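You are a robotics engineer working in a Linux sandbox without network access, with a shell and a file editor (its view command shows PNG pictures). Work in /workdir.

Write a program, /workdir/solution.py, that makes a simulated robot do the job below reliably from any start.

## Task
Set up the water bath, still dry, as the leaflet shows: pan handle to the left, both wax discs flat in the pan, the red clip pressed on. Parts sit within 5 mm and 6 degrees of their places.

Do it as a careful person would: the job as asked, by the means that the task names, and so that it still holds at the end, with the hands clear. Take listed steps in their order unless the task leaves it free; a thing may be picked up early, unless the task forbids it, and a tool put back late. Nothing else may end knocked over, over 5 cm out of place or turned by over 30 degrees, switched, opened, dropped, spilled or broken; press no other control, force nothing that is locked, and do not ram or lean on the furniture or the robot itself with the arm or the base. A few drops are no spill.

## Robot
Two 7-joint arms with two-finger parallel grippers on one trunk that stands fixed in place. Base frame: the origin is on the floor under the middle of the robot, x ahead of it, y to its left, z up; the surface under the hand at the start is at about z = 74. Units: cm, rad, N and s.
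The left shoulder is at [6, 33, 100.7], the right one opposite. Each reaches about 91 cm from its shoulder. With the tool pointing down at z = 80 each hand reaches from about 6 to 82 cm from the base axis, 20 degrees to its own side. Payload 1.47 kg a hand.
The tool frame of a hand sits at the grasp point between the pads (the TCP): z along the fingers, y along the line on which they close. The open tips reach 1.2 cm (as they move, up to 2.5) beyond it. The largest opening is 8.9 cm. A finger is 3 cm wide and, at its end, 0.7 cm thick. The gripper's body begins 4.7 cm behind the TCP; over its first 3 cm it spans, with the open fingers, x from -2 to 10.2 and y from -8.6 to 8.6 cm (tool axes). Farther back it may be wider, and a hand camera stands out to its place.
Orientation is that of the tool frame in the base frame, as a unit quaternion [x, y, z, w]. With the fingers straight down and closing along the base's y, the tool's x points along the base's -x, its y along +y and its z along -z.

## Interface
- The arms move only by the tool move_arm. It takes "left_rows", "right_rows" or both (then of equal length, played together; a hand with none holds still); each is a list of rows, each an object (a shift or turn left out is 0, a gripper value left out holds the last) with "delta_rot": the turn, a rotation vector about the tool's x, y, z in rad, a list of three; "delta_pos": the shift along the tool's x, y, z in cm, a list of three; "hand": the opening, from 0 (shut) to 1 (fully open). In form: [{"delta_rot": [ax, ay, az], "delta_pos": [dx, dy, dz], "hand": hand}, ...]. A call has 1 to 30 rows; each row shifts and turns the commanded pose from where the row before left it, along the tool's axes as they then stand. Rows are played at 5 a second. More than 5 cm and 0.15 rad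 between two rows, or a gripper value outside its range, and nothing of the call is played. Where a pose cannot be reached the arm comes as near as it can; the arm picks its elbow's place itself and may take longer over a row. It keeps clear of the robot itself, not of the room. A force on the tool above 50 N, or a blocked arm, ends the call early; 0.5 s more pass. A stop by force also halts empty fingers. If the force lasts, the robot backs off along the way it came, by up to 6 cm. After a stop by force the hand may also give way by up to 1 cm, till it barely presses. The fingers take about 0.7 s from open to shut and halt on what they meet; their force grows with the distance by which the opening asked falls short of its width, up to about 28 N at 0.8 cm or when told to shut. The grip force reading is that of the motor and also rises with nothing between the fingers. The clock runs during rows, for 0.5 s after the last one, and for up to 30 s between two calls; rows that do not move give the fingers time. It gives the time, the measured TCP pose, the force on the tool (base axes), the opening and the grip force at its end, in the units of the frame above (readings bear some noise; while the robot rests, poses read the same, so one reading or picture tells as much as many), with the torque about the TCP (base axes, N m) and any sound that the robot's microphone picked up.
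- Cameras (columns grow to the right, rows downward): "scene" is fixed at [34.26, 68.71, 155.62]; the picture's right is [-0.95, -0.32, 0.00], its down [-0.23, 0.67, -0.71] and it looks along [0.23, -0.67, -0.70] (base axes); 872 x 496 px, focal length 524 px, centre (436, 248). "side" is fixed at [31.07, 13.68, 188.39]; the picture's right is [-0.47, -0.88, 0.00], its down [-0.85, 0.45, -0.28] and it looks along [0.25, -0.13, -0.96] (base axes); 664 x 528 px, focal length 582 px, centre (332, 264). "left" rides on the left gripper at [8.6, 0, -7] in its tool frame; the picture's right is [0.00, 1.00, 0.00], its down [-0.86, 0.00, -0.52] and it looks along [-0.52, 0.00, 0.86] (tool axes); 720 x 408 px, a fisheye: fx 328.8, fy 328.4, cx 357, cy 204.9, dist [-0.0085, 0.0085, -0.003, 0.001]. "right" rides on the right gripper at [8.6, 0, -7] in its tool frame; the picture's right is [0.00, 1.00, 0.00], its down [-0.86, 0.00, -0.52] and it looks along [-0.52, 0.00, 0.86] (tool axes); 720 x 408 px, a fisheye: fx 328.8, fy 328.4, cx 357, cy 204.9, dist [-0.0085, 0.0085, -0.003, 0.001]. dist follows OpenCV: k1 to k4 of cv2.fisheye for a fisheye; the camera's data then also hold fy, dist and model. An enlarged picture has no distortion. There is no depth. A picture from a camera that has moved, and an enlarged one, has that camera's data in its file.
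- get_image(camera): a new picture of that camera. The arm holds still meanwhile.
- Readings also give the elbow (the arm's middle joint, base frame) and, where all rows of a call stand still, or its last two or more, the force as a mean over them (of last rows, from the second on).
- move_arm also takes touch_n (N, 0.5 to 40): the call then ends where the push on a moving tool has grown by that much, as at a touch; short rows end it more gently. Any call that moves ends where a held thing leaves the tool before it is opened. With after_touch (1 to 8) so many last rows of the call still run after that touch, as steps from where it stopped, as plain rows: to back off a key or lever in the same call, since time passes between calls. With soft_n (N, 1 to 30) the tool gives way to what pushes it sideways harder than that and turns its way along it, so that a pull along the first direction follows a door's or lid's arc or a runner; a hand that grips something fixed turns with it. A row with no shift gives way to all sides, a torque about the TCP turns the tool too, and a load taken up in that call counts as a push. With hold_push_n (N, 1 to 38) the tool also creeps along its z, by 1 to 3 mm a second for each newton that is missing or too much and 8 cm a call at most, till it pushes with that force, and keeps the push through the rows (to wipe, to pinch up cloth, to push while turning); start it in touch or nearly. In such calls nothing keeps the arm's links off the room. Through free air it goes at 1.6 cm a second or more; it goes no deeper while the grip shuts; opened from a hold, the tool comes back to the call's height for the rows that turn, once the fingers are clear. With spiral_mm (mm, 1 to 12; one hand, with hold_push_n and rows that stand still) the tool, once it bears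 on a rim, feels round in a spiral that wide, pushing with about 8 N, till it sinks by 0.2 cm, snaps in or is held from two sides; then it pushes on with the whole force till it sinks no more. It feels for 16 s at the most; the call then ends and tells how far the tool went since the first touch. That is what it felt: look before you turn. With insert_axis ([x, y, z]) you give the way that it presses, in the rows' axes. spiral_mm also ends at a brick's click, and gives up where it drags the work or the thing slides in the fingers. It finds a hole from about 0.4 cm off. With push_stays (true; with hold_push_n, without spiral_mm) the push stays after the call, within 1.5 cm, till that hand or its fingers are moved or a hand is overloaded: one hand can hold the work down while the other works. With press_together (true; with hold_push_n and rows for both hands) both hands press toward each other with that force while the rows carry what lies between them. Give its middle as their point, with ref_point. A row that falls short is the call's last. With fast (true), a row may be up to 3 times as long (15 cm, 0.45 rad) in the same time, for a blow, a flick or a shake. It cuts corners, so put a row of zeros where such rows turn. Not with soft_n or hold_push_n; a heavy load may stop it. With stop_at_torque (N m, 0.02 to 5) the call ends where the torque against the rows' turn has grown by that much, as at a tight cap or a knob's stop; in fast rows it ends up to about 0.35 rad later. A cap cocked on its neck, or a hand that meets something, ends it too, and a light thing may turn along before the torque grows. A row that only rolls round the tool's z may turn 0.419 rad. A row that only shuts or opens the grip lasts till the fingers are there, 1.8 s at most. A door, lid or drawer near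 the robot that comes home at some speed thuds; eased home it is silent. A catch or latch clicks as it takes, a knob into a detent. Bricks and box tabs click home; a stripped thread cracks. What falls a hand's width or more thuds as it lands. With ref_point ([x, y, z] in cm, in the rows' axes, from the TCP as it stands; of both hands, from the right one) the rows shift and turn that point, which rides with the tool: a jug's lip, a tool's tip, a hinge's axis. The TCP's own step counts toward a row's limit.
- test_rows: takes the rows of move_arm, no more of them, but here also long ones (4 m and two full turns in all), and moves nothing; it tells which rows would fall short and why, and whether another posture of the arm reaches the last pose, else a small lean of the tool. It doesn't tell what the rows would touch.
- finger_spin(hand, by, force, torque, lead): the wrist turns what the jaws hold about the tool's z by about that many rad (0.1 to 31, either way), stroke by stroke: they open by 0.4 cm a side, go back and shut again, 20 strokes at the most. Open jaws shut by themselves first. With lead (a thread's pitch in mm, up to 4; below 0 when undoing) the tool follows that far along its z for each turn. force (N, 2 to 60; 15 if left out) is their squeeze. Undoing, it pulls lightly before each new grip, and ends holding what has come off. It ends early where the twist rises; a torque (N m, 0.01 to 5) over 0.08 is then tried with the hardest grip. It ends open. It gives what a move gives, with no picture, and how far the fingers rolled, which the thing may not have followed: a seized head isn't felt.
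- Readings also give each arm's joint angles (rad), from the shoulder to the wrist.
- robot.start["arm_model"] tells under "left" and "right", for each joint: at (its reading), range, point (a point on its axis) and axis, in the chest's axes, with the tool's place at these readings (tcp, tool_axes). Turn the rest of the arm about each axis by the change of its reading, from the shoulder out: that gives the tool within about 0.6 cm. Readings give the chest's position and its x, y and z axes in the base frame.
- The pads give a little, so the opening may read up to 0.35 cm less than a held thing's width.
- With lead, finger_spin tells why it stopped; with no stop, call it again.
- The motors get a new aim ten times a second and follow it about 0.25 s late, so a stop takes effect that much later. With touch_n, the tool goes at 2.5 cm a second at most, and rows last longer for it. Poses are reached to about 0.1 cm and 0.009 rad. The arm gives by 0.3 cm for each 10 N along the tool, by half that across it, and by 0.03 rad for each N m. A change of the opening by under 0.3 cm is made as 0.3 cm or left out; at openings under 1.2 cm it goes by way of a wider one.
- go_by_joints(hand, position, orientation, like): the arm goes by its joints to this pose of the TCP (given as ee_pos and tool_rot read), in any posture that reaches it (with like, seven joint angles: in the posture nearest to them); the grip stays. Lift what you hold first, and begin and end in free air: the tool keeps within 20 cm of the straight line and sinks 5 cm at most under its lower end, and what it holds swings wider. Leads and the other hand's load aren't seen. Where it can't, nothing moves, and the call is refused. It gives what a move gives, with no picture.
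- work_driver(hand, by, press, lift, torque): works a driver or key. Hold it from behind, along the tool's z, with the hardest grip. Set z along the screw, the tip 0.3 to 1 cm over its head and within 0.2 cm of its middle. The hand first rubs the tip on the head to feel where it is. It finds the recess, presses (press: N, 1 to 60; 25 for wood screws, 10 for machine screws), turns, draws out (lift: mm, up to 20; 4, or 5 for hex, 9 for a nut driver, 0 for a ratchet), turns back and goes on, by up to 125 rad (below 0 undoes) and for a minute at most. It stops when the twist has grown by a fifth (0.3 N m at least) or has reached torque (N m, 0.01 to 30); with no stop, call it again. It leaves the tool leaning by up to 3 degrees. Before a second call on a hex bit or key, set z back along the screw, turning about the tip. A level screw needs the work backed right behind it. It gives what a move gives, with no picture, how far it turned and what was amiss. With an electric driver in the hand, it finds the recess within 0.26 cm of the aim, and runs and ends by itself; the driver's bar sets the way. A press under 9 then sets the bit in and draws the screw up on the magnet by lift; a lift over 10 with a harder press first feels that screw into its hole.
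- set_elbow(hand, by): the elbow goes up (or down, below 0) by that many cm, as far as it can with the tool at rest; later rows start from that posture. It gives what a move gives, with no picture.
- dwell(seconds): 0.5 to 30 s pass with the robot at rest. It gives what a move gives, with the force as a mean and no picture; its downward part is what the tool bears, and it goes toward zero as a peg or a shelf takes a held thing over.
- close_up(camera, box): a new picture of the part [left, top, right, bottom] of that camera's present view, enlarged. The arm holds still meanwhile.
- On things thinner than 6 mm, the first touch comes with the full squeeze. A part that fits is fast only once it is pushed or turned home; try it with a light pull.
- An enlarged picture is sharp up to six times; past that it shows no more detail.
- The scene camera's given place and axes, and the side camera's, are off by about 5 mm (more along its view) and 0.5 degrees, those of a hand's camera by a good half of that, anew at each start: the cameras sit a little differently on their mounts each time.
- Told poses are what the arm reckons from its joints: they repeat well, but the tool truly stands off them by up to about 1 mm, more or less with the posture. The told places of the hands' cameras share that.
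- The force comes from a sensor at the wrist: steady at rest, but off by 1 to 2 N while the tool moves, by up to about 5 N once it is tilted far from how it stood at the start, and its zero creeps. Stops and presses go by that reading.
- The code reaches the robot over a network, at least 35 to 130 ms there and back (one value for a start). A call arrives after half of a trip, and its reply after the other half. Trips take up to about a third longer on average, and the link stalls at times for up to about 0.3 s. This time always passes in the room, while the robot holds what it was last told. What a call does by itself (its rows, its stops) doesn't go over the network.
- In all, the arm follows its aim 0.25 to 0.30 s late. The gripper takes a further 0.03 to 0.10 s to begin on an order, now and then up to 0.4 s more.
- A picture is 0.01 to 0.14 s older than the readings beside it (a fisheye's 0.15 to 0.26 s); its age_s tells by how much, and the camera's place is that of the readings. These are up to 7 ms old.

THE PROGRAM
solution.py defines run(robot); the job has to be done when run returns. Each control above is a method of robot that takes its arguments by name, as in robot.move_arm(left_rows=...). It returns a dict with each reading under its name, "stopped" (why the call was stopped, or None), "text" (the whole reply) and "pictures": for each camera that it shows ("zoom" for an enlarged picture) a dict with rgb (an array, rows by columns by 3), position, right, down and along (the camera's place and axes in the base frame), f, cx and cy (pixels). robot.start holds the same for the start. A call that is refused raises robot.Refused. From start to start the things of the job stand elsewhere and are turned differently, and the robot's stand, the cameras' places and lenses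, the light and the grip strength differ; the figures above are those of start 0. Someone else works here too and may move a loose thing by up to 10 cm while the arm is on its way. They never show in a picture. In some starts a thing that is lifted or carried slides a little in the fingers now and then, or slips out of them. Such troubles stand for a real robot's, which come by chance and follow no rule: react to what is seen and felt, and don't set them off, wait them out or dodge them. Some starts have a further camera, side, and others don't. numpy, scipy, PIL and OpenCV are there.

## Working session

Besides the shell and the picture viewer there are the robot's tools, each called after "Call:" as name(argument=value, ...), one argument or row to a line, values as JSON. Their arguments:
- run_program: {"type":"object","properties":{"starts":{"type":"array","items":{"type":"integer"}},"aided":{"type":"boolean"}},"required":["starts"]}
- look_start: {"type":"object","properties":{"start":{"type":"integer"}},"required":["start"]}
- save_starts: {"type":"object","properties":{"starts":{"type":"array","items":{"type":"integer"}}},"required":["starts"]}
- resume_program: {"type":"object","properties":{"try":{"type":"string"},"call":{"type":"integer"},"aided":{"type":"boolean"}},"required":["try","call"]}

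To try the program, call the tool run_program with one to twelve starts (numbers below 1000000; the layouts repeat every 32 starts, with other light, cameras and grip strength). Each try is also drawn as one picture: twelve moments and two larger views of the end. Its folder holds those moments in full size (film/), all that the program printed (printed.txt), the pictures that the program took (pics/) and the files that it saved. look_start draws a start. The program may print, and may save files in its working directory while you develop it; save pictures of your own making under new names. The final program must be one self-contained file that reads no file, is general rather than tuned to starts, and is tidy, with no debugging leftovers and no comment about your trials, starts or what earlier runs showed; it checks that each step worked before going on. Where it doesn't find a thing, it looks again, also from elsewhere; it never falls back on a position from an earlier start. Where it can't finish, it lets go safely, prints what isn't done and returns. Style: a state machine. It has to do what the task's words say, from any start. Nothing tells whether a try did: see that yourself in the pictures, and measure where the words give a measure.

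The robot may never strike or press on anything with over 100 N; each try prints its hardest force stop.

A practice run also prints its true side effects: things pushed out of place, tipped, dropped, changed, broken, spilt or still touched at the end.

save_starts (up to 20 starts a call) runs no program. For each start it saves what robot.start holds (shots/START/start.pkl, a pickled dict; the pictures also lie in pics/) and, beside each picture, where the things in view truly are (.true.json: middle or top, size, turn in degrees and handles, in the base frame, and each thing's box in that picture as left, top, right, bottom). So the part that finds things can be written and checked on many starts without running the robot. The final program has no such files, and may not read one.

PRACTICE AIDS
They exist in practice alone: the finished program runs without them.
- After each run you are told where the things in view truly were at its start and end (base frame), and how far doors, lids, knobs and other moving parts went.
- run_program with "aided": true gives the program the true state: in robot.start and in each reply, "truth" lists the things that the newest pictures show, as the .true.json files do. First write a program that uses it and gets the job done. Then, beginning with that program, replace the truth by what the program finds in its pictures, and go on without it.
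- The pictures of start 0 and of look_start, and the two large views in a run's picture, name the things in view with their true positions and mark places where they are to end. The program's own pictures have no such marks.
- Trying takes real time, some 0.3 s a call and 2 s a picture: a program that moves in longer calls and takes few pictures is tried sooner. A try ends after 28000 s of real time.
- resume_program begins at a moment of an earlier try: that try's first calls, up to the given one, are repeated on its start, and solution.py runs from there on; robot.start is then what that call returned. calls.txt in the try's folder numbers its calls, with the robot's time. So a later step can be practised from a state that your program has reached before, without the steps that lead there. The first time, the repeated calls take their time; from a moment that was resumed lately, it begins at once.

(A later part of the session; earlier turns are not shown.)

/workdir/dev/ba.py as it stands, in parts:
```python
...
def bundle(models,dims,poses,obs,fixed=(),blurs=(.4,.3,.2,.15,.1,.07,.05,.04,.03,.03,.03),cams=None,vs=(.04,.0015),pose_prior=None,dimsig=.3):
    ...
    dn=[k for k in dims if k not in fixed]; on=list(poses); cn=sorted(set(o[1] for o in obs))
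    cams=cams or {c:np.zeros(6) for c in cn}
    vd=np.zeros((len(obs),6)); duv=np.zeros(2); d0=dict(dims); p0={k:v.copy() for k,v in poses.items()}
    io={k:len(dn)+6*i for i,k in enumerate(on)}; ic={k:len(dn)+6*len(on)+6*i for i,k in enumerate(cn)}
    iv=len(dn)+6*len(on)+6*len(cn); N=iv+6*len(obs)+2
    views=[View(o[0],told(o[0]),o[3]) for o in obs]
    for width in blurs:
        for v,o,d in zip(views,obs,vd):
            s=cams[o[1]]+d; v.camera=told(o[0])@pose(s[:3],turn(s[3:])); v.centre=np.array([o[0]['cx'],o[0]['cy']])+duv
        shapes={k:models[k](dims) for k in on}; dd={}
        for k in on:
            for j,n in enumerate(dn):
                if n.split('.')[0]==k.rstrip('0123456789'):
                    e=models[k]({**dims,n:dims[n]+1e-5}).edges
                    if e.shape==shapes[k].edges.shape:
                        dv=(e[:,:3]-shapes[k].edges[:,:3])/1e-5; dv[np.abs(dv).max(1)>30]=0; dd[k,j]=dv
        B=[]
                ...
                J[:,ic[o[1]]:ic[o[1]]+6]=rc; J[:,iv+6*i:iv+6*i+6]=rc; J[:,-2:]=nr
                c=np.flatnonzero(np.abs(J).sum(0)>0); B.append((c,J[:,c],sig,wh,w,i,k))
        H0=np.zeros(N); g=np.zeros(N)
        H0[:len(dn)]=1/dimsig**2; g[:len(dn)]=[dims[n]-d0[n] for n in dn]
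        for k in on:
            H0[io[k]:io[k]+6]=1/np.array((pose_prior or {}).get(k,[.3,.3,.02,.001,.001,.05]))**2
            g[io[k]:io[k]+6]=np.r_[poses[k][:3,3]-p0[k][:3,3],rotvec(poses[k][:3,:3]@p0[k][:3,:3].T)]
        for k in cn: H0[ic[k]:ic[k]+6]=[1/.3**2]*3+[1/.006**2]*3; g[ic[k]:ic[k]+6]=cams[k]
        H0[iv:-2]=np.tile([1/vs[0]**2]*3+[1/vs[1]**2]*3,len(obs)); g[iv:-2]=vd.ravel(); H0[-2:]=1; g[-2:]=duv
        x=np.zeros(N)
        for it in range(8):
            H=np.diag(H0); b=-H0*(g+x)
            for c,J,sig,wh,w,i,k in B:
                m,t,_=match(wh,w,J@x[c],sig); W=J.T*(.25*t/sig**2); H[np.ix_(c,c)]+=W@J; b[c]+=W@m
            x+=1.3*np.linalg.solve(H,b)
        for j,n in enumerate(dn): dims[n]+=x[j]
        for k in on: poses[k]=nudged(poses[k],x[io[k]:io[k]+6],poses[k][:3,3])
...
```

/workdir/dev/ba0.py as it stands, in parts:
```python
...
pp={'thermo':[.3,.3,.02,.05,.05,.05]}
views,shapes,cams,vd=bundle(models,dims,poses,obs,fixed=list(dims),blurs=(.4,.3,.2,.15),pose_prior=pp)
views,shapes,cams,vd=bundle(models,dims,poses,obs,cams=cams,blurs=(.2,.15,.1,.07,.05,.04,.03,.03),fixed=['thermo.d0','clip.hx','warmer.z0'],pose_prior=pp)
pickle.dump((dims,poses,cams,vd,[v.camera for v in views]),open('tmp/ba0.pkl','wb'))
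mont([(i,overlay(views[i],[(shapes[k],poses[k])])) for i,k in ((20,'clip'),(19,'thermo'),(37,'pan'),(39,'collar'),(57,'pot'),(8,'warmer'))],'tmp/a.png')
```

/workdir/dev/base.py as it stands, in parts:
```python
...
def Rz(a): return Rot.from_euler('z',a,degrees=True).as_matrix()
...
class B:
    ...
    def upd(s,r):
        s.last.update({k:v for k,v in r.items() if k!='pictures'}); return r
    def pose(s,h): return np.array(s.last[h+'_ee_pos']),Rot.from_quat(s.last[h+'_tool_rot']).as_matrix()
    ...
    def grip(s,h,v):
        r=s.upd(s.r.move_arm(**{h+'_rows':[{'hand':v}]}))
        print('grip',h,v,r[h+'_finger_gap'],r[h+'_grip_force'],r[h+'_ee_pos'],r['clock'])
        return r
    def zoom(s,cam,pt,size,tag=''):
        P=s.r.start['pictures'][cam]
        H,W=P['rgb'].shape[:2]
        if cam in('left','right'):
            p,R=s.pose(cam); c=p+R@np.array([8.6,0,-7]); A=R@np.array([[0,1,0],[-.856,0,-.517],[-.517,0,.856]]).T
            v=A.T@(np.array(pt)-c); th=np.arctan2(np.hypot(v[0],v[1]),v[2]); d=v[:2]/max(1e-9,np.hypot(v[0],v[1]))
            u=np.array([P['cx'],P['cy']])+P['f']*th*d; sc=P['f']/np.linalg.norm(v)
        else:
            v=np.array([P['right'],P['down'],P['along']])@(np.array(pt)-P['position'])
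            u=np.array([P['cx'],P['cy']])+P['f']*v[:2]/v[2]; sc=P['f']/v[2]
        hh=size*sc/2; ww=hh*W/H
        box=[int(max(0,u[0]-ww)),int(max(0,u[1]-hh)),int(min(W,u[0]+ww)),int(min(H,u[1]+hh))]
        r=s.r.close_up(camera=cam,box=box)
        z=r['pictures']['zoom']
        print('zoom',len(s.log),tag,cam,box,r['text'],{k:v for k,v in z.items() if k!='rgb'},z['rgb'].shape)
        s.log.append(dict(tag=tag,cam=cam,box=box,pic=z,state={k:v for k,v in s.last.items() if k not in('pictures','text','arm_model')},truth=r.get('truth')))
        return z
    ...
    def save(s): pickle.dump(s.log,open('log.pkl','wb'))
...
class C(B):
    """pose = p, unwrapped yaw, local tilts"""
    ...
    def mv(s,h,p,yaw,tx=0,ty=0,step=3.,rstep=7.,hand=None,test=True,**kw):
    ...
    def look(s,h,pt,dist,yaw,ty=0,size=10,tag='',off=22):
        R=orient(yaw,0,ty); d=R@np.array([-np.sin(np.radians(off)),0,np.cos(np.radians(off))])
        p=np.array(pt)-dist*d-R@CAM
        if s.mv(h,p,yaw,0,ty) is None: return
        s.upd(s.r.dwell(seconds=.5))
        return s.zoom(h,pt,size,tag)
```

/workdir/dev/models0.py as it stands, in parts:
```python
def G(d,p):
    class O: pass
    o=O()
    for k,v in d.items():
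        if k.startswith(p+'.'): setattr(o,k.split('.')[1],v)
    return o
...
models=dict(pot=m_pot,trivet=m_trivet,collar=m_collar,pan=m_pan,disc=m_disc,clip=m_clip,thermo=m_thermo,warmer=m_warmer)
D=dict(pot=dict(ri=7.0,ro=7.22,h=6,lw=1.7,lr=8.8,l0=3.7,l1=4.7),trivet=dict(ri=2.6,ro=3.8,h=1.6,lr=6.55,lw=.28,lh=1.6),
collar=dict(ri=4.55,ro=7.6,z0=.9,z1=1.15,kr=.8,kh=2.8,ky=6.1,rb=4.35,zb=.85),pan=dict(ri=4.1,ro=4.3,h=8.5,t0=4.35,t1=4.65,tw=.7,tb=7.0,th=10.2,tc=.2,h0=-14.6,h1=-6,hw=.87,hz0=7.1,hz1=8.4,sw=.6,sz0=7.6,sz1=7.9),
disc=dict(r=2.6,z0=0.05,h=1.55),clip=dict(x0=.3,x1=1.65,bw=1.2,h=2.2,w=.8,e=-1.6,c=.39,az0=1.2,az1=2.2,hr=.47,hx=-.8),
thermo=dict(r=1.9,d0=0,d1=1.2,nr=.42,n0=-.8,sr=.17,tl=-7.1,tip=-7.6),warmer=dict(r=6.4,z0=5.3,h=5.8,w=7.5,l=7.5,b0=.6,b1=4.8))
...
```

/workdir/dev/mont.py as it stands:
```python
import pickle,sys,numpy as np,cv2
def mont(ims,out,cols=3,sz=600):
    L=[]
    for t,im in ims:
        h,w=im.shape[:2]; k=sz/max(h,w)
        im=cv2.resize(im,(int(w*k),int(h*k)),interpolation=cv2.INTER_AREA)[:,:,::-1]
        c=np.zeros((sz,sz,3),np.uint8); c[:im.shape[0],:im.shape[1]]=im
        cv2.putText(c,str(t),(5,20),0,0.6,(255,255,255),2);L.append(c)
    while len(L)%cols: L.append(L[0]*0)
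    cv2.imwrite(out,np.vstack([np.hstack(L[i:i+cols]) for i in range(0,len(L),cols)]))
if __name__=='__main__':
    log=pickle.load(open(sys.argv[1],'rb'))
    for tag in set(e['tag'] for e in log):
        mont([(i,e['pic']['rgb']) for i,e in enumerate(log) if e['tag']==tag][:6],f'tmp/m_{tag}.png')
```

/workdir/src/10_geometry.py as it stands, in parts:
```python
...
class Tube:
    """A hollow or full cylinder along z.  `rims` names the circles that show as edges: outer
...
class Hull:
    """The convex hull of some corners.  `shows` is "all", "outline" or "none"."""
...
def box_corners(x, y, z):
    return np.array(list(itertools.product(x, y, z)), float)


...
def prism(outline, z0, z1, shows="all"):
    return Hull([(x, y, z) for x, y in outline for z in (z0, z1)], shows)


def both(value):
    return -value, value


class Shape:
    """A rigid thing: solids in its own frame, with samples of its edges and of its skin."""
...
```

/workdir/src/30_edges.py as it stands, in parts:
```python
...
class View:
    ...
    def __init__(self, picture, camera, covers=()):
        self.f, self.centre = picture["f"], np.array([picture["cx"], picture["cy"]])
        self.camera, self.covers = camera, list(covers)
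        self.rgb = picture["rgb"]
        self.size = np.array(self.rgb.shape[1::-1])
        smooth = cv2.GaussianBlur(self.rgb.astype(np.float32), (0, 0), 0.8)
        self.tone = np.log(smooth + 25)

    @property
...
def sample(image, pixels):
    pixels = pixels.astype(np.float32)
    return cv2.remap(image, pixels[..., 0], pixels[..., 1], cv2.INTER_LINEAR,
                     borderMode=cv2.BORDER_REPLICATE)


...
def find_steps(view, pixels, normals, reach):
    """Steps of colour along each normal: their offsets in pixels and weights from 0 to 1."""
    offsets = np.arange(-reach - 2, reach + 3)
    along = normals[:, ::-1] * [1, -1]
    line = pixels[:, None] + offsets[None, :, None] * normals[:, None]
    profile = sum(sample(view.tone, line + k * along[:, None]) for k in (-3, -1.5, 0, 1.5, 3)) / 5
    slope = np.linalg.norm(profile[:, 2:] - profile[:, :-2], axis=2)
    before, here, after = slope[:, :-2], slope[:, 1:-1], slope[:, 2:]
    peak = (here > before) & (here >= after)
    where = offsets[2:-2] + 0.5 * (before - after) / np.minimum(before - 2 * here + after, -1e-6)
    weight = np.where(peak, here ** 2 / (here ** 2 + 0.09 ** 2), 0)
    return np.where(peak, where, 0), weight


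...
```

View /workdir/tmp/a.png

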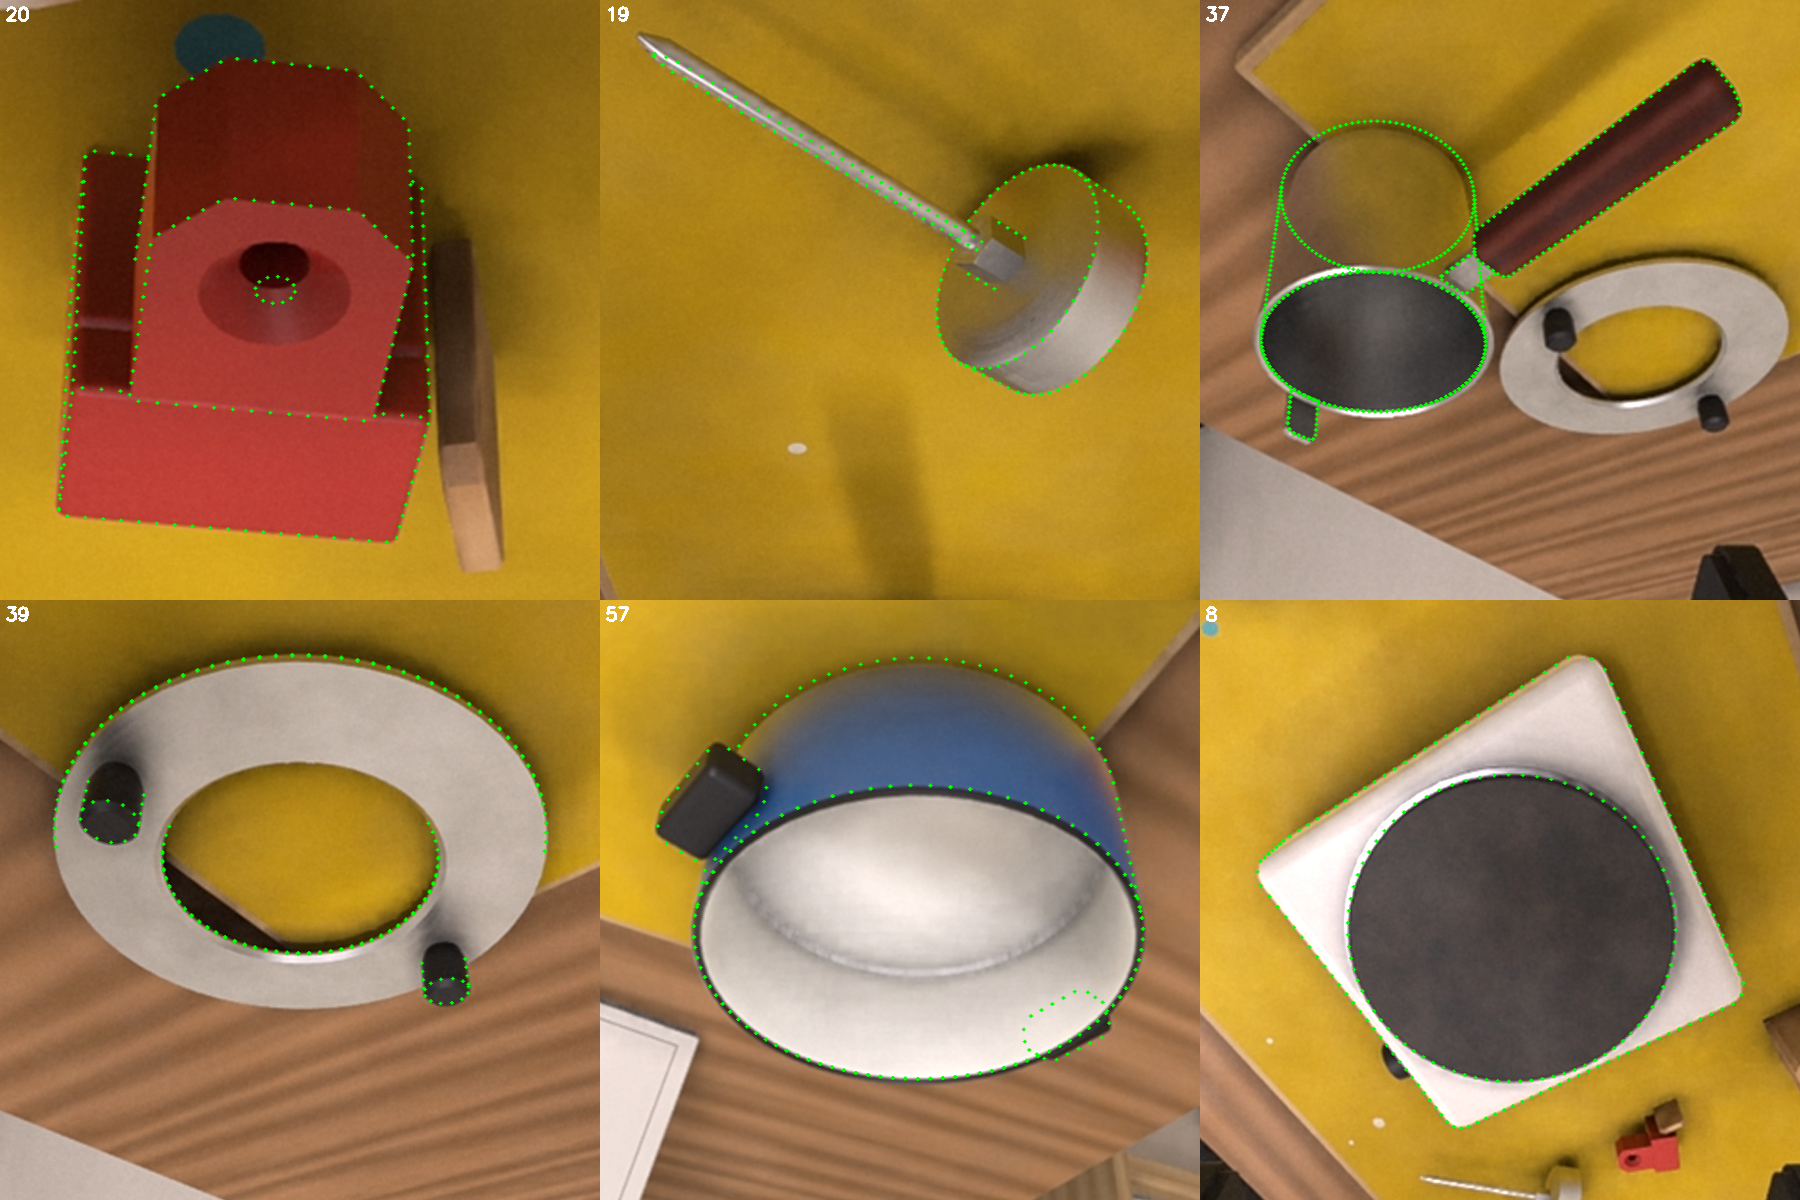

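```bash
cd /workdir; sed -i 's/np.array(\[picture\["cx"\], picture\["cy"\]\])/np.array([picture["cx"], picture["cy"]]) - 0.5/' src/30_edges.py
sed -i "s/v.centre=np.array(\[o\[0\]\['cx'\],o\[0\]\['cy'\]\])+duv/v.centre=np.array([o[0]['cx'],o[0]['cy']])-.5+duv/; s/H0\[-2:\]=1;/H0[-2:]=1e4;/" dev/ba.py
cat >> dev/models0.py <<'EOF'
def m_pot(d):
    g=G(d,'pot')
    return Shape([Tube(g.ri,g.ro,g.b,g.h,rims='ob ib',sides=False),Tube(7.02,g.rw,.5,5.8,rims=''),Tube(0,7,0,.3,rims='',sides=False)]+[box(both(g.lw),(s*7.0,s*g.lr),(g.l0,g.l1),'outline',bevel=.15) for s in(1,-1)],.5,marks=[Tube(g.ri,g.ro,g.b,g.h,rims='ot it',sides=False)])
def m_pan(d):
    g=G(d,'pan')
    c=np.vstack([box_corners((g.t0,g.t1),both(g.tw),(g.tb,g.th-g.tc)),box_corners((g.t0,g.t1),both(g.tw-g.tc),(g.th,))])
    return Shape([Tube(g.ri,g.ro,0,g.h,rims='ot it'),Tube(0,4.1,0,.2,rims='',sides=False),Hull(c),box((g.h0,g.h1),both(g.hw),(g.hz0,g.hz1),'outline',bevel=.25),box((-6,-4.2),both(g.sw),(g.sz0,g.sz1))],.25,marks=[Tube(g.fr,5,g.fz,1,rims='ib',sides=False)])
def m_collar(d):
    g=G(d,'collar')
    return Shape([Tube(g.ri,g.ro,g.z0,g.z1,rims='ot ob it',sides=False)]+[Tube(0,g.kr,1.1,g.kh,at=(0,s*g.ky),rims='ot') for s in(1,-1)],.4,marks=[Tube(g.rb,5,g.zb,1.1,rims='ib',sides=False)])
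def m_clip(d):
    g=G(d,'clip')
    o=[(g.x0+.05,g.w),(g.x0+.05,-g.w),(g.e+g.c,-g.w),(g.e,-g.w+g.c),(g.e,g.w-g.c),(g.e+g.c,g.w)]
    return Shape([box((g.x0,g.x1),both(g.bw),(0,g.h)),prism(o,g.az0,g.az1)],.12,marks=[Tube(0,g.hr,1,g.az1,at=(g.hx,0),rims='ot',sides=False)])
models.update(pot=m_pot,pan=m_pan,collar=m_collar,clip=m_clip)
D['pot']=dict(ri=7.0,ro=7.24,b=5.8,rw=7.2,h=6,lw=1.52,lr=8.8,l0=3.8,l1=5.1)
D['pan'].update(ri=4.2,ro=4.4,h=8.4,t0=4.45,t1=4.75,tw=.7,tb=7.8,h0=-14.55,h1=-5.9,fr=4.2,fz=.2,hz0=7.0,hz1=8.4,sz0=7.6,sz1=7.9)
D['collar'].update(ri=4.65,z0=.7,z1=1.0,ky=6.4,rb=4.4,zb=.7,kh=2.8)
D['clip'].update(x0=.3,x1=1.65,e=-1.62,hx=-.82,az0=1.0)
D['thermo'].update(sr=.17)
dims={f'{k}.{n}':v for k,dd in D.items() for n,v in dd.items()}
EOF
python3 - <<'EOF'
s=open('dev/ba0.py').read()
s=s.replace("blurs=(.4,.3,.2,.15),pose_prior=pp)","blurs=(.4,.3,.2,.15,.1,.07,.05),pose_prior=pp)").replace("blurs=(.2,.15,.1,.07,.05,.04,.03,.03),fixed=['thermo.d0','clip.hx','warmer.z0'],pose_prior=pp","blurs=(.05,.04,.04,.03,.03,.03,.02,.02,.02),fixed=['thermo.d0','clip.x1','warmer.z0','pot.h','pan.th','clip.h','trivet.h','thermo.tip','thermo.tl','thermo.nr'],pose_prior=pp,dimsig=.1")
s=s.replace("((20,'clip'),(19,'thermo'),(37,'pan'),(39,'collar'),(57,'pot'),(8,'warmer'))","((20,'clip'),(19,'thermo'),(38,'pan'),(39,'collar'),(57,'pot'),(35,'pan'))")
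open('dev/ba0.py','w').write(s)
EOF
time python3 dev/ba0.py
```

```text
pot [67.866 27.967 75.218] 166.92 0.02 score 0.72
trivet [50.581 27.147 75.355] 93.53 0.01 score 0.76
collar [ 71.084 -41.248  75.282] -77.23 0.03 score 0.68
pan [ 54.104 -45.079  75.349] -82.87 0.1 score 0.62
disc [49.176 10.463 75.302] -0.06 0.0 score 0.87
clip [ 62.522 -22.707  75.287] -17.57 0.02 score 0.76
warmer [62.971 -7.021 75.321] -89.94 0.02 score 0.7
thermo [ 56.444 -23.004  77.211] -170.59 90.4 score 0.78
left [ 0.289 -0.091 -0.258] [0.218 0.163 0.059] sd [0.045 0.034 0.016] [0.078 0.117 0.128]
right [ 0.203 -0.157 -0.347] [ 0.126 -0.125 -0.183] sd [0.021 0.018 0.014] [0.039 0.055 0.064]
duv [-0. -0.] view rms [0.01  0.014 0.033] [0.025 0.018 0.016]
pot.ri=6.954(0.013) pot.ro=7.183(0.014) pot.b=5.981(0.015) pot.rw=7.074(0.022) pot.lw=1.543(0.016) pot.lr=8.761(0.022) pot.l0=3.800(0.055) pot.l1=5.146(0.035) trivet.ri=2.571(0.006) trivet.ro=3.829(0.009) trivet.lr=6.551(0.016) trivet.lw=0.289(0.003) trivet.lh=1.545(0.010) collar.ri=4.576(0.007) collar.ro=7.635(0.009) collar.z0=0.838(0.034) collar.z1=1.049(0.030) collar.kr=0.765(0.005) collar.kh=2.712(0.032) collar.ky=6.415(0.010) collar.rb=4.384(0.010) collar.zb=0.724(0.035) pan.ri=4.235(0.005) pan.ro=4.495(0.005) pan.h=8.394(0.011) pan.t0=4.494(0.008) pan.t1=4.793(0.009) pan.tw=0.675(0.005) pan.tb=7.796(0.086) pan.tc=0.182(0.019) pan.h0=-14.466(0.020) pan.h1=-5.848(0.020) pan.hw=0.861(0.009) pan.hz0=7.132(0.029) pan.hz1=8.494(0.025) pan.sw=0.617(0.014) pan.sz0=7.882(0.048) pan.sz1=7.971(0.034) pan.fr=4.049(0.021) pan.fz=0.085(0.083) disc.r=2.601(0.009) disc.z0=0.201(0.049) disc.h=1.530(0.046) clip.x0=0.270(0.004) clip.bw=1.180(0.002) clip.w=0.807(0.002) clip.e=-1.643(0.006) clip.c=0.406(0.006) clip.az0=1.036(0.009) clip.az1=2.236(0.006) clip.hr=0.470(0.003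) clip.hx=-0.837(0.006) thermo.r=1.900(0.100) thermo.d1=1.233(0.006) thermo.n0=-0.800(0.100) thermo.sr=0.153(0.002) warmer.r=6.426(0.014) warmer.h=5.623(0.049) warmer.w=7.505(0.018) warmer.l=7.513(0.018) warmer.b0=0.528(0.088) warmer.b1=4.951(0.055)
pot [67.863 27.957 75.206] 166.89 0.02 score 0.91
trivet [50.58  27.157 75.361] 93.51 0.01 score 0.83
collar [ 71.102 -41.24   75.287] -77.28 0.07 score 0.82
pan [ 54.07  -45.036  75.334] -82.98 0.08 score 0.72
disc [49.17  10.459 75.307] -0.22 0.01 score 0.86
clip [ 62.535 -22.714  75.287] -17.82 0.05 score 0.71
warmer [62.99  -7.034 75.317] -89.98 0.02 score 0.93
thermo [ 56.418 -22.987  77.239] -149.02 90.3 score 0.69
left [ 0.298 -0.11  -0.207] [0.179 0.135 0.087] sd [0.041 0.031 0.043] [0.069 0.109 0.117]
right [ 0.186 -0.146 -0.417] [ 0.108 -0.104 -0.116] sd [0.019 0.017 0.024] [0.037 0.05  0.06 ]
duv [ 0. -0.] view rms [0.009 0.013 0.015] [0.023 0.014 0.024]
real	0m10.654s
user	0m11.471s
sys	0m0.790s
```

View /workdir/tmp/a.png

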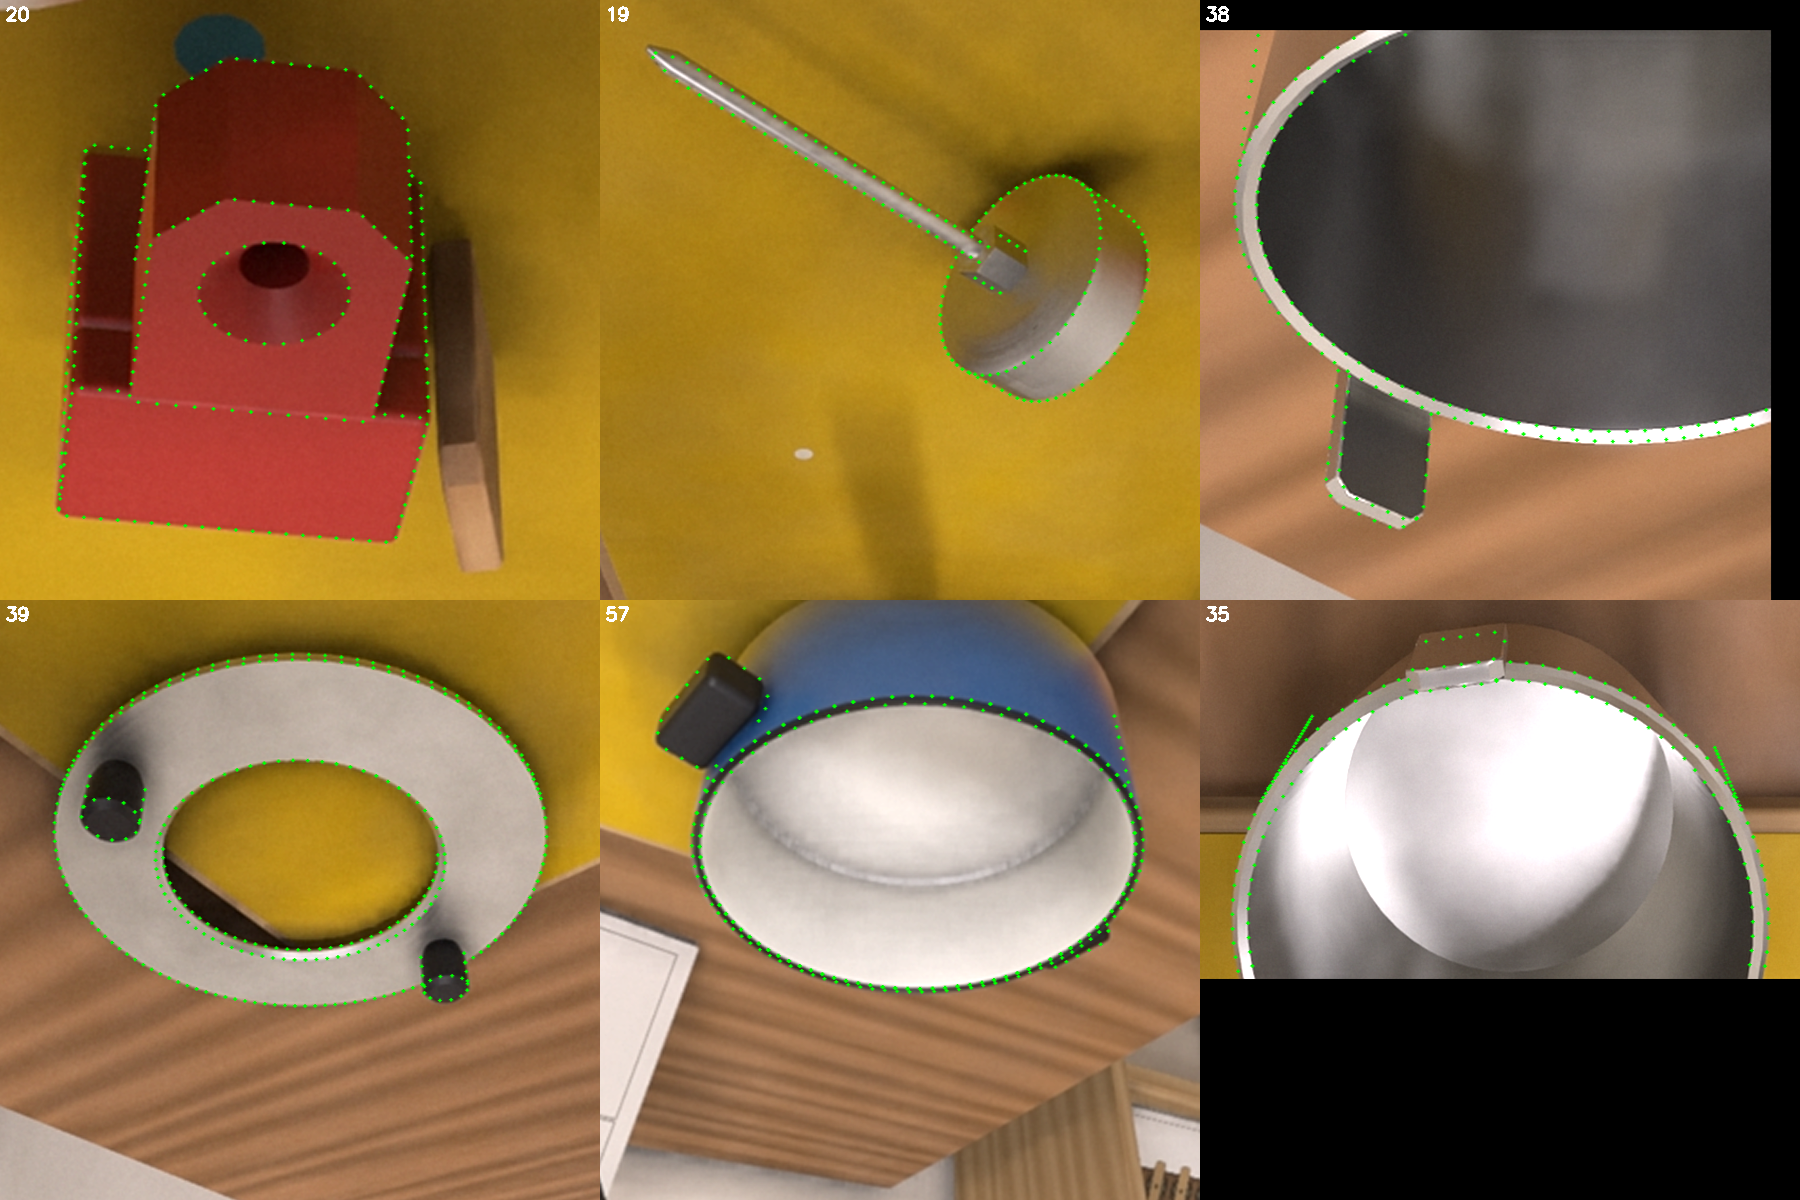

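```bash
cd /workdir; python3 - <<'EOF'
s=open('dev/base.py').read()
s=s.replace("hh=size*sc/2; ww=hh*W/H","hh=size*sc/2; ww=hh*(W/H if cam in('scene','side') else 1)")
open('dev/base.py','w').write(s)
s=open('src/30_edges.py').read()
s=s.replace("""        smooth = cv2.GaussianBlur(self.rgb.astype(np.float32), (0, 0), 0.8)
        self.tone = np.log(smooth + 25)
""","""        self.smooth = cv2.GaussianBlur(self.rgb.astype(np.float32), (0, 0), 0.8)
""")
s=s.replace("""    profile = sum(sample(view.tone, line + k * along[:, None]) for k in (-3, -1.5, 0, 1.5, 3)) / 5
    slope = np.linalg.norm(profile[:, 2:] - profile[:, :-2], axis=2)
""","""    profile = sum(sample(view.smooth, line + k * along[:, None]) for k in (-3, -1.5, 0, 1.5, 3)) / 5
    rise = profile[:, 2:] - profile[:, :-2]
    slope = np.linalg.norm(rise, axis=2)
    contrast = np.linalg.norm(rise[:, 1:-1] / (profile[:, 2:-2] + 25), axis=2)
""")
s=s.replace("here ** 2 / (here ** 2 + 0.09 ** 2)","contrast ** 2 / (contrast ** 2 + 0.09 ** 2)")
open('src/30_edges.py','w').write(s)
EOF
cat dev/base.py > solution.py; cat >> solution.py <<'EOF'
def run(robot):
    b=C(robot)
    def own(h,tag):
        p,R=b.pose(h); b.upd(robot.dwell(seconds=.5))
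        b.zoom(h,p+R@np.array([0,0,-.5]),12,tag); b.zoom(h,p+R@np.array([0,0,0.]),6,tag+'z')
    for h,p,yaw in(('left',[60,18,85],20),('right',[64,-32,88],-30)):
        b.mv(h,[p[0],p[1],100],yaw); b.mv(h,p,yaw)
        for g in(1,.7,.4,.2,0):
            b.grip(h,g); own(h,'fing'+h)
        b.mv(h,[p[0],p[1],100],yaw,hand=1)
    b.mv('right',[45,-35,105],-30)
    b.mv('left',[50,10,100],270)
    b.mv('right',[45,-30,105],-270)
    b.look('right',[50,10,104],30,-270,-55,24,'grip',off=35)
    for g in(.6,.15):
        b.grip('left',g); b.zoom('right',[50,10,104],24,'grip')
    b.mv('left',[50,10,96],180,hand=.6); b.upd(robot.dwell(seconds=.5)); b.zoom('right',[52,10,104],28,'grip');b.zoom('right',[50,10,98],10,'grip')
    b.mv('left',[50,10,88],180); b.upd(robot.dwell(seconds=.5)); b.zoom('right',[50,10,106],36,'grip')
    b.mv('left',[45,20,100],180,hand=1)
    b.mv('right',[50,-25,100],-198)
    # clip by its eye, camera on the block side
    c=np.array([62.535,-22.714,75.3])+Rz(-17.8)@np.array([-1.3,0,0])
    b.mv('right',c+[0,0,10],-197.8,hand=.45); b.mv('right',c+[0,0,3.4],-197.8,step=1,touch_n=4)
    b.grip('right',0); own('right','held')
    b.mv('right',c+[0,0,15],-197.8); own('right','held')
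    b.mv('right',[55,-8,100],-270); b.mv('right',[55,-3,100],-270,0,-80); own('right','held')
    p,R=b.pose('right'); pt=p+R@np.array([1.5,0,3])
    b.mv('left',[50,25,100],270)
    for yaw,ty in((270,-55),(290,-55),(250,-45)):
        b.look('left',pt,22,yaw,ty,5,'under',off=30)
    b.save()
EOF
```

```text
(no output)
```

Call:
run_program(
  starts=[0],
)

```text
start 0: the program ran to its end; ended at 105 s after 115 calls; force stops 0; side effects: thermo clip is still touched; picture: runs/005_start0/film.png
truly, at the start (base frame, cm): enamel pot middle [67.9, 28.0, 78.3], turned 167.0 degrees; trivet middle [50.5, 28.6, 76.1], turned 93.0 degrees; steam collar middle [71.1, -41.2, 76.7], turned -77.0 degrees; melting pan middle [53.5, -40.2, 80.4], turned -83.0 degrees; wax disc middle [49.2, 10.5, 76.1], turned -114.0 degrees; wax disc middle [62.2, 10.4, 76.1], turned 8.0 degrees; dial thermometer middle [54.1, -20.8, 77.2], turned 48.0 degrees; thermometer clip middle [62.6, -22.7, 76.4], turned -18.0 degrees; wax warmer middle [62.4, -7.0, 78.2], turned -90.0 degrees; yellow work board middle [62.0, -7.0, 76.9], turned -90.0 degrees
truly, at the end (base frame, cm): enamel pot middle [67.9, 28.0, 78.3], turned 167.0 degrees; trivet middle [50.5, 28.6, 76.1], turned 93.0 degrees; steam collar middle [71.1, -41.2, 76.7], turned -77.0 degrees; melting pan middle [53.5, -40.2, 80.4], turned -83.0 degrees; wax disc middle [49.2, 10.5, 76.1], turned -114.0 degrees; wax disc middle [62.2, 10.4, 76.1], turned 8.0 degrees; dial thermometer middle [54.1, -20.8, 77.2], turned 48.0 degrees; thermometer clip middle [55.1, -0.9, 98.3], turned -87.0 degrees; wax warmer middle [62.4, -7.0, 78.2], turned -90.0 degrees; yellow work board middle [62.0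, -7.0, 76.9], turned -90.0 degrees; water bath leaflet middle [92.2, 2.8, 87.3], turned -98.0 degrees
0.] err [ 0.03 -0.04 -0.03] 0.42 stop None F [-0.8, -1.2, 1.2] q [0.599, 0.339, -0.506, 2.028, 1.644, 1.48, 0.836] gap 1.6 t 91.3
zoom 30 held right [174, 146, 539, 408] 1.49 times; it has an f, cx and cy of its own {'position': array([ 54.97, -11.49,  92.76]), 'right': array([-1.    ,  0.0011,  0.0042]), 'down': array([ 0.0035, -0.3626,  0.932 ]), 'along': array([0.0026, 0.932 , 0.3626]), 'f': 489.8, 'cx': 361.2, 'cy': 209.1, 'age_s': 0.179} (720, 720, 3)
zoom 31 heldz right [268, 228, 445, 406] 3.34 times; it has an f, cx and cy of its own {'position': array([ 54.97, -11.49,  92.76]), 'right': array([-1.    ,  0.0012,  0.0042]), 'down': array([ 0.0035, -0.3626,  0.932 ]), 'along': array([0.0027, 0.932 , 0.3626]), 'f': 1098.5, 'cx': 361.8, 'cy': -77.7, 'age_s': 0.179} (720, 720, 3)
mv left [ 50.  25. 100.] [270.   0.   0.] err [ 0.04 -0.04 -0.04] 0.26 stop None F [-0.1, 0.0, -0.2] q [0.648, -0.106, -0.45, 2.053, -0.045, 1.182, 1.789] gap 8.88 t 96.0
mv left [ 55.02  10.8  102.9 ] [270.   0. -55.] err [-0.11 -0.08 -0.07] 0.53 stop None F [-0.6, 1.7, -0.5] q [0.569, 0.127, -0.511, 1.96, 1.094, 1.276, 1.164] gap 8.88 t 98.3
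zoom 32 under left [322, 162, 397, 237] 8.17 times; it has an f, cx and cy of its own {'position': array([54.9 , 21.41, 99.9 ]), 'right': array([ 1.    , -0.0032, -0.0017]), 'down': array([ 0.0014, -0.0707,  0.9975]), 'along': array([-0.0033, -0.9975, -0.0707]), 'f': 2685.9, 'cx': 339.5, 'cy': 404.9, 'age_s': 0.233} (720, 720, 3)
mv left [ 51.21  10.12 102.9 ] [290.   0. -55.] err [-0.06  0.03 -0.07] 0.39 stop None F [-0.2, 1.6, -0.9] q [0.749, -0.223, -0.478, 2.346, 1.152, 0.721, 1.358] gap 8.88 t 101.0
zoom 33 under left [319, 160, 394, 236] 8.17 times; it has an f, cx and cy of its own {'position': array([47.59, 20.12, 99.84]), 'right': array([0.9403, 0.3404, 0.0027]), 'down': array([ 0.019 , -0.0602,  0.998 ]), 'along': array([ 0.3398, -0.9384, -0.0631]), 'f': 2685.9, 'cx': 364.1, 'cy': 416.9, 'age_s': 0.229} (720, 720, 3)
mv left [ 58.49   9.16 104.76] [250.   0. -45.] err [-0.01 -0.02  0.03] 0.42 stop None F [-0.5, 1.3, -0.5] q [0.527, 0.459, -0.543, 1.405, 0.955, 1.658, 1.148] gap 8.88 t 104.2
zoom 34 under left [319, 161, 394, 236] 8.17 times; it has an f, cx and cy of its own {'position': array([ 62.19,  19.49, 103.75]), 'right': array([ 9.409e-01, -3.386e-01, -9.000e-04]), 'down': array([-0.0819, -0.2301,  0.9697]), 'along': array([-0.3286, -0.9123, -0.2443]), 'f': 2685.9, 'cx': 363.5, 'cy': 412.7, 'age_s': 0.209} (720, 720, 3)
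```

```bash
cd /workdir; d=$(ls -d runs/* | tail -1); echo $d; grep -v '^zoom' $d/printed.txt | cut -c1-200 | tail -32; python3 dev/mont.py $d/log.pkl
```

```text
runs/005_start0
grip left 0.4 3.6 0.1 [59.96, 18.01, 84.9] 10.3
grip left 0.2 1.8 0.1 [59.96, 18.01, 84.9] 12.8
grip left 0 0.0 22.4 [59.96, 18.01, 84.9] 15.1
mv left [ 60.  18. 100.] [20.  0.  0.] err [0.07 0.02 0.02] 0.27 stop None F [0.1, 0.0, 0.1] q [0.482, 0.298, -0.25, 1.576, 0.073, 1.274, -2.566] gap 8.84 t 18.4
mv right [ 64. -32. 100.] [-30.   0.   0.] err [-0.02  0.01 -0.08] 0.29 stop None F [-0.2, -0.3, -0.2] q [2.313, -0.71, -1.883, 1.433, -0.67, 1.478, -2.201] gap 8.88 t 21.1
mv right [ 64. -32.  88.] [-30.   0.   0.] err [0.11 0.1  0.12] 0.61 stop None F [-0.1, 0.1, -0.3] q [2.297, -0.817, -1.976, 1.648, -0.799, 1.223, -2.126] gap 8.88 t 22.6
grip right 1 8.88 0.2 [64.02, -32.01, 88.12] 23.5
grip right 0.7 6.2 0.1 [64.03, -32.01, 88.12] 25.8
grip right 0.4 3.6 0.1 [64.03, -32.01, 88.12] 28.6
grip right 0.2 1.8 0.1 [64.03, -32.01, 88.12] 30.9
grip right 0 0.0 22.7 [64.03, -32.01, 88.12] 33.3
mv right [ 64. -32. 100.] [-30.   0.   0.] err [ 0.01 -0.06 -0.02] 0.37 stop None F [-0.3, -0.5, -0.2] q [2.313, -0.712, -1.883, 1.431, -0.672, 1.478, -2.199] gap 8.88 t 36.2
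mv right [ 45. -35. 105.] [-30.   0.   0.] err [0.02 0.02 0.  ] 0.26 stop None F [0.0, -0.2, 0.0] q [1.25, -0.672, -0.969, 2.077, -0.541, 1.496, -2.178] gap 8.88 t 38.3
mv left [ 50.  10. 100.] [270.   0.   0.] err [-0.11  0.01  0.08] 0.32 stop None F [0.0, -0.1, 0.0] q [0.923, 0.073, -0.456, 1.864, 0.035, 1.211, 2.021] gap 8.88 t 46.9
mv right [ 45. -30. 105.] [-270.    0.    0.] err [-0.03  0.04  0.  ] 0.2 stop None F [0.0, -0.2, -0.2] q [0.489, -0.321, -0.351, 2.107, -0.113, 1.339, 1.756] gap 8.88 t 55.3
mv right [ 50.    -9.25 107.  ] [-270.    0.  -55.] err [0.15 0.01 0.05] 0.31 stop None F [-0.4, -0.9, 0.6] q [0.642, -0.098, -0.487, 2.091, 1.0, 1.185, 1.3] gap 8.88 t 57.7
grip left 0.6 5.36 0.0 [49.91, 10.03, 100.08] 60.1
grip left 0.15 1.36 0.0 [49.91, 10.03, 100.08] 61.5
mv left [50. 10. 96.] [180.   0.   0.] err [0.1  0.   0.02] 0.28 stop None F [-0.2, 0.2, 0.3] q [0.929, 0.113, -0.466, 1.939, 0.058, 1.107, 0.44] gap 5.36 t 64.9
mv left [50. 10. 88.] [180.   0.   0.] err [-0.04 -0.06  0.05] 0.16 stop None F [-0.1, 0.3, 0.3] q [0.901, 0.209, -0.438, 2.066, 0.115, 0.888, 0.401] gap 5.36 t 67.6
mv left [ 45.  20. 100.] [180.   0.   0.] err [ 0.05  0.16 -0.04] 0.16 stop None F [-0.2, 0.0, 0.1] q [0.887, -0.251, -0.518, 2.173, -0.131, 1.19, 0.431] gap 8.88 t 70.9
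mv right [ 50. -25. 100.] [-198.    0.    0.] err [ 0.    0.06 -0.03] 0.55 stop None F [-0.5, -0.1, -0.3] q [0.649, -0.108, -0.452, 2.054, -0.044, 1.18, 0.525] gap 8.88 t 74.2
mv right [ 61.3  -22.32  85.3 ] [-197.8    0.     0. ] err [ 0.   -0.2  -0.13] 0.33 stop None F [-0.3, -0.2, -0.2] q [0.607, 0.483, -0.48, 1.798, 0.267, 0.93, 0.321] gap 4.0 t 76.5
mv right [ 61.3  -22.32  78.7 ] [-197.8    0.     0. ] err [-0.02 -0.05  0.1 ] 0.45 stop None F [-0.2, -0.1, -0.2] q [0.574, 0.586, -0.429, 1.84, 0.33, 0.782, 0.291] gap 4.0 t 79.8
grip right 0 1.64 28.1 [61.27, -22.38, 78.78] 81.1
mv right [ 61.3  -22.32  90.3 ] [-197.8    0.     0. ] err [-0.03  0.04 -0.08] 0.32 stop None F [-0.2, -0.3, -0.3] q [0.604, 0.41, -0.478, 1.744, 0.211, 1.044, 0.358] gap 1.64 t 84.0
mv right [ 55.  -8. 100.] [-270.    0.    0.] err [0.02 0.05 0.17] 0.11 stop None F [-0.3, -0.2, -0.1] q [1.004, 0.302, -0.621, 1.62, 0.18, 1.278, 1.922] gap 1.64 t 88.2
mv right [ 55.  -3. 100.] [-270.    0.  -80.] err [ 0.03 -0.04 -0.03] 0.42 stop None F [-0.8, -1.2, 1.2] q [0.599, 0.339, -0.506, 2.028, 1.644, 1.48, 0.836] gap 1.6 t 91.3
mv left [ 50.  25. 100.] [270.   0.   0.] err [ 0.04 -0.04 -0.04] 0.26 stop None F [-0.1, 0.0, -0.2] q [0.648, -0.106, -0.45, 2.053, -0.045, 1.182, 1.789] gap 8.88 t 96.0
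mv left [ 55.02  10.8  102.9 ] [270.   0. -55.] err [-0.11 -0.08 -0.07] 0.53 stop None F [-0.6, 1.7, -0.5] q [0.569, 0.127, -0.511, 1.96, 1.094, 1.276, 1.164] gap 8.88 t 98.3
mv left [ 51.21  10.12 102.9 ] [290.   0. -55.] err [-0.06  0.03 -0.07] 0.39 stop None F [-0.2, 1.6, -0.9] q [0.749, -0.223, -0.478, 2.346, 1.152, 0.721, 1.358] gap 8.88 t 101.0
mv left [ 58.49   9.16 104.76] [250.   0. -45.] err [-0.01 -0.02  0.03] 0.42 stop None F [-0.5, 1.3, -0.5] q [0.527, 0.459, -0.543, 1.405, 0.955, 1.658, 1.148] gap 8.88 t 104.2
```

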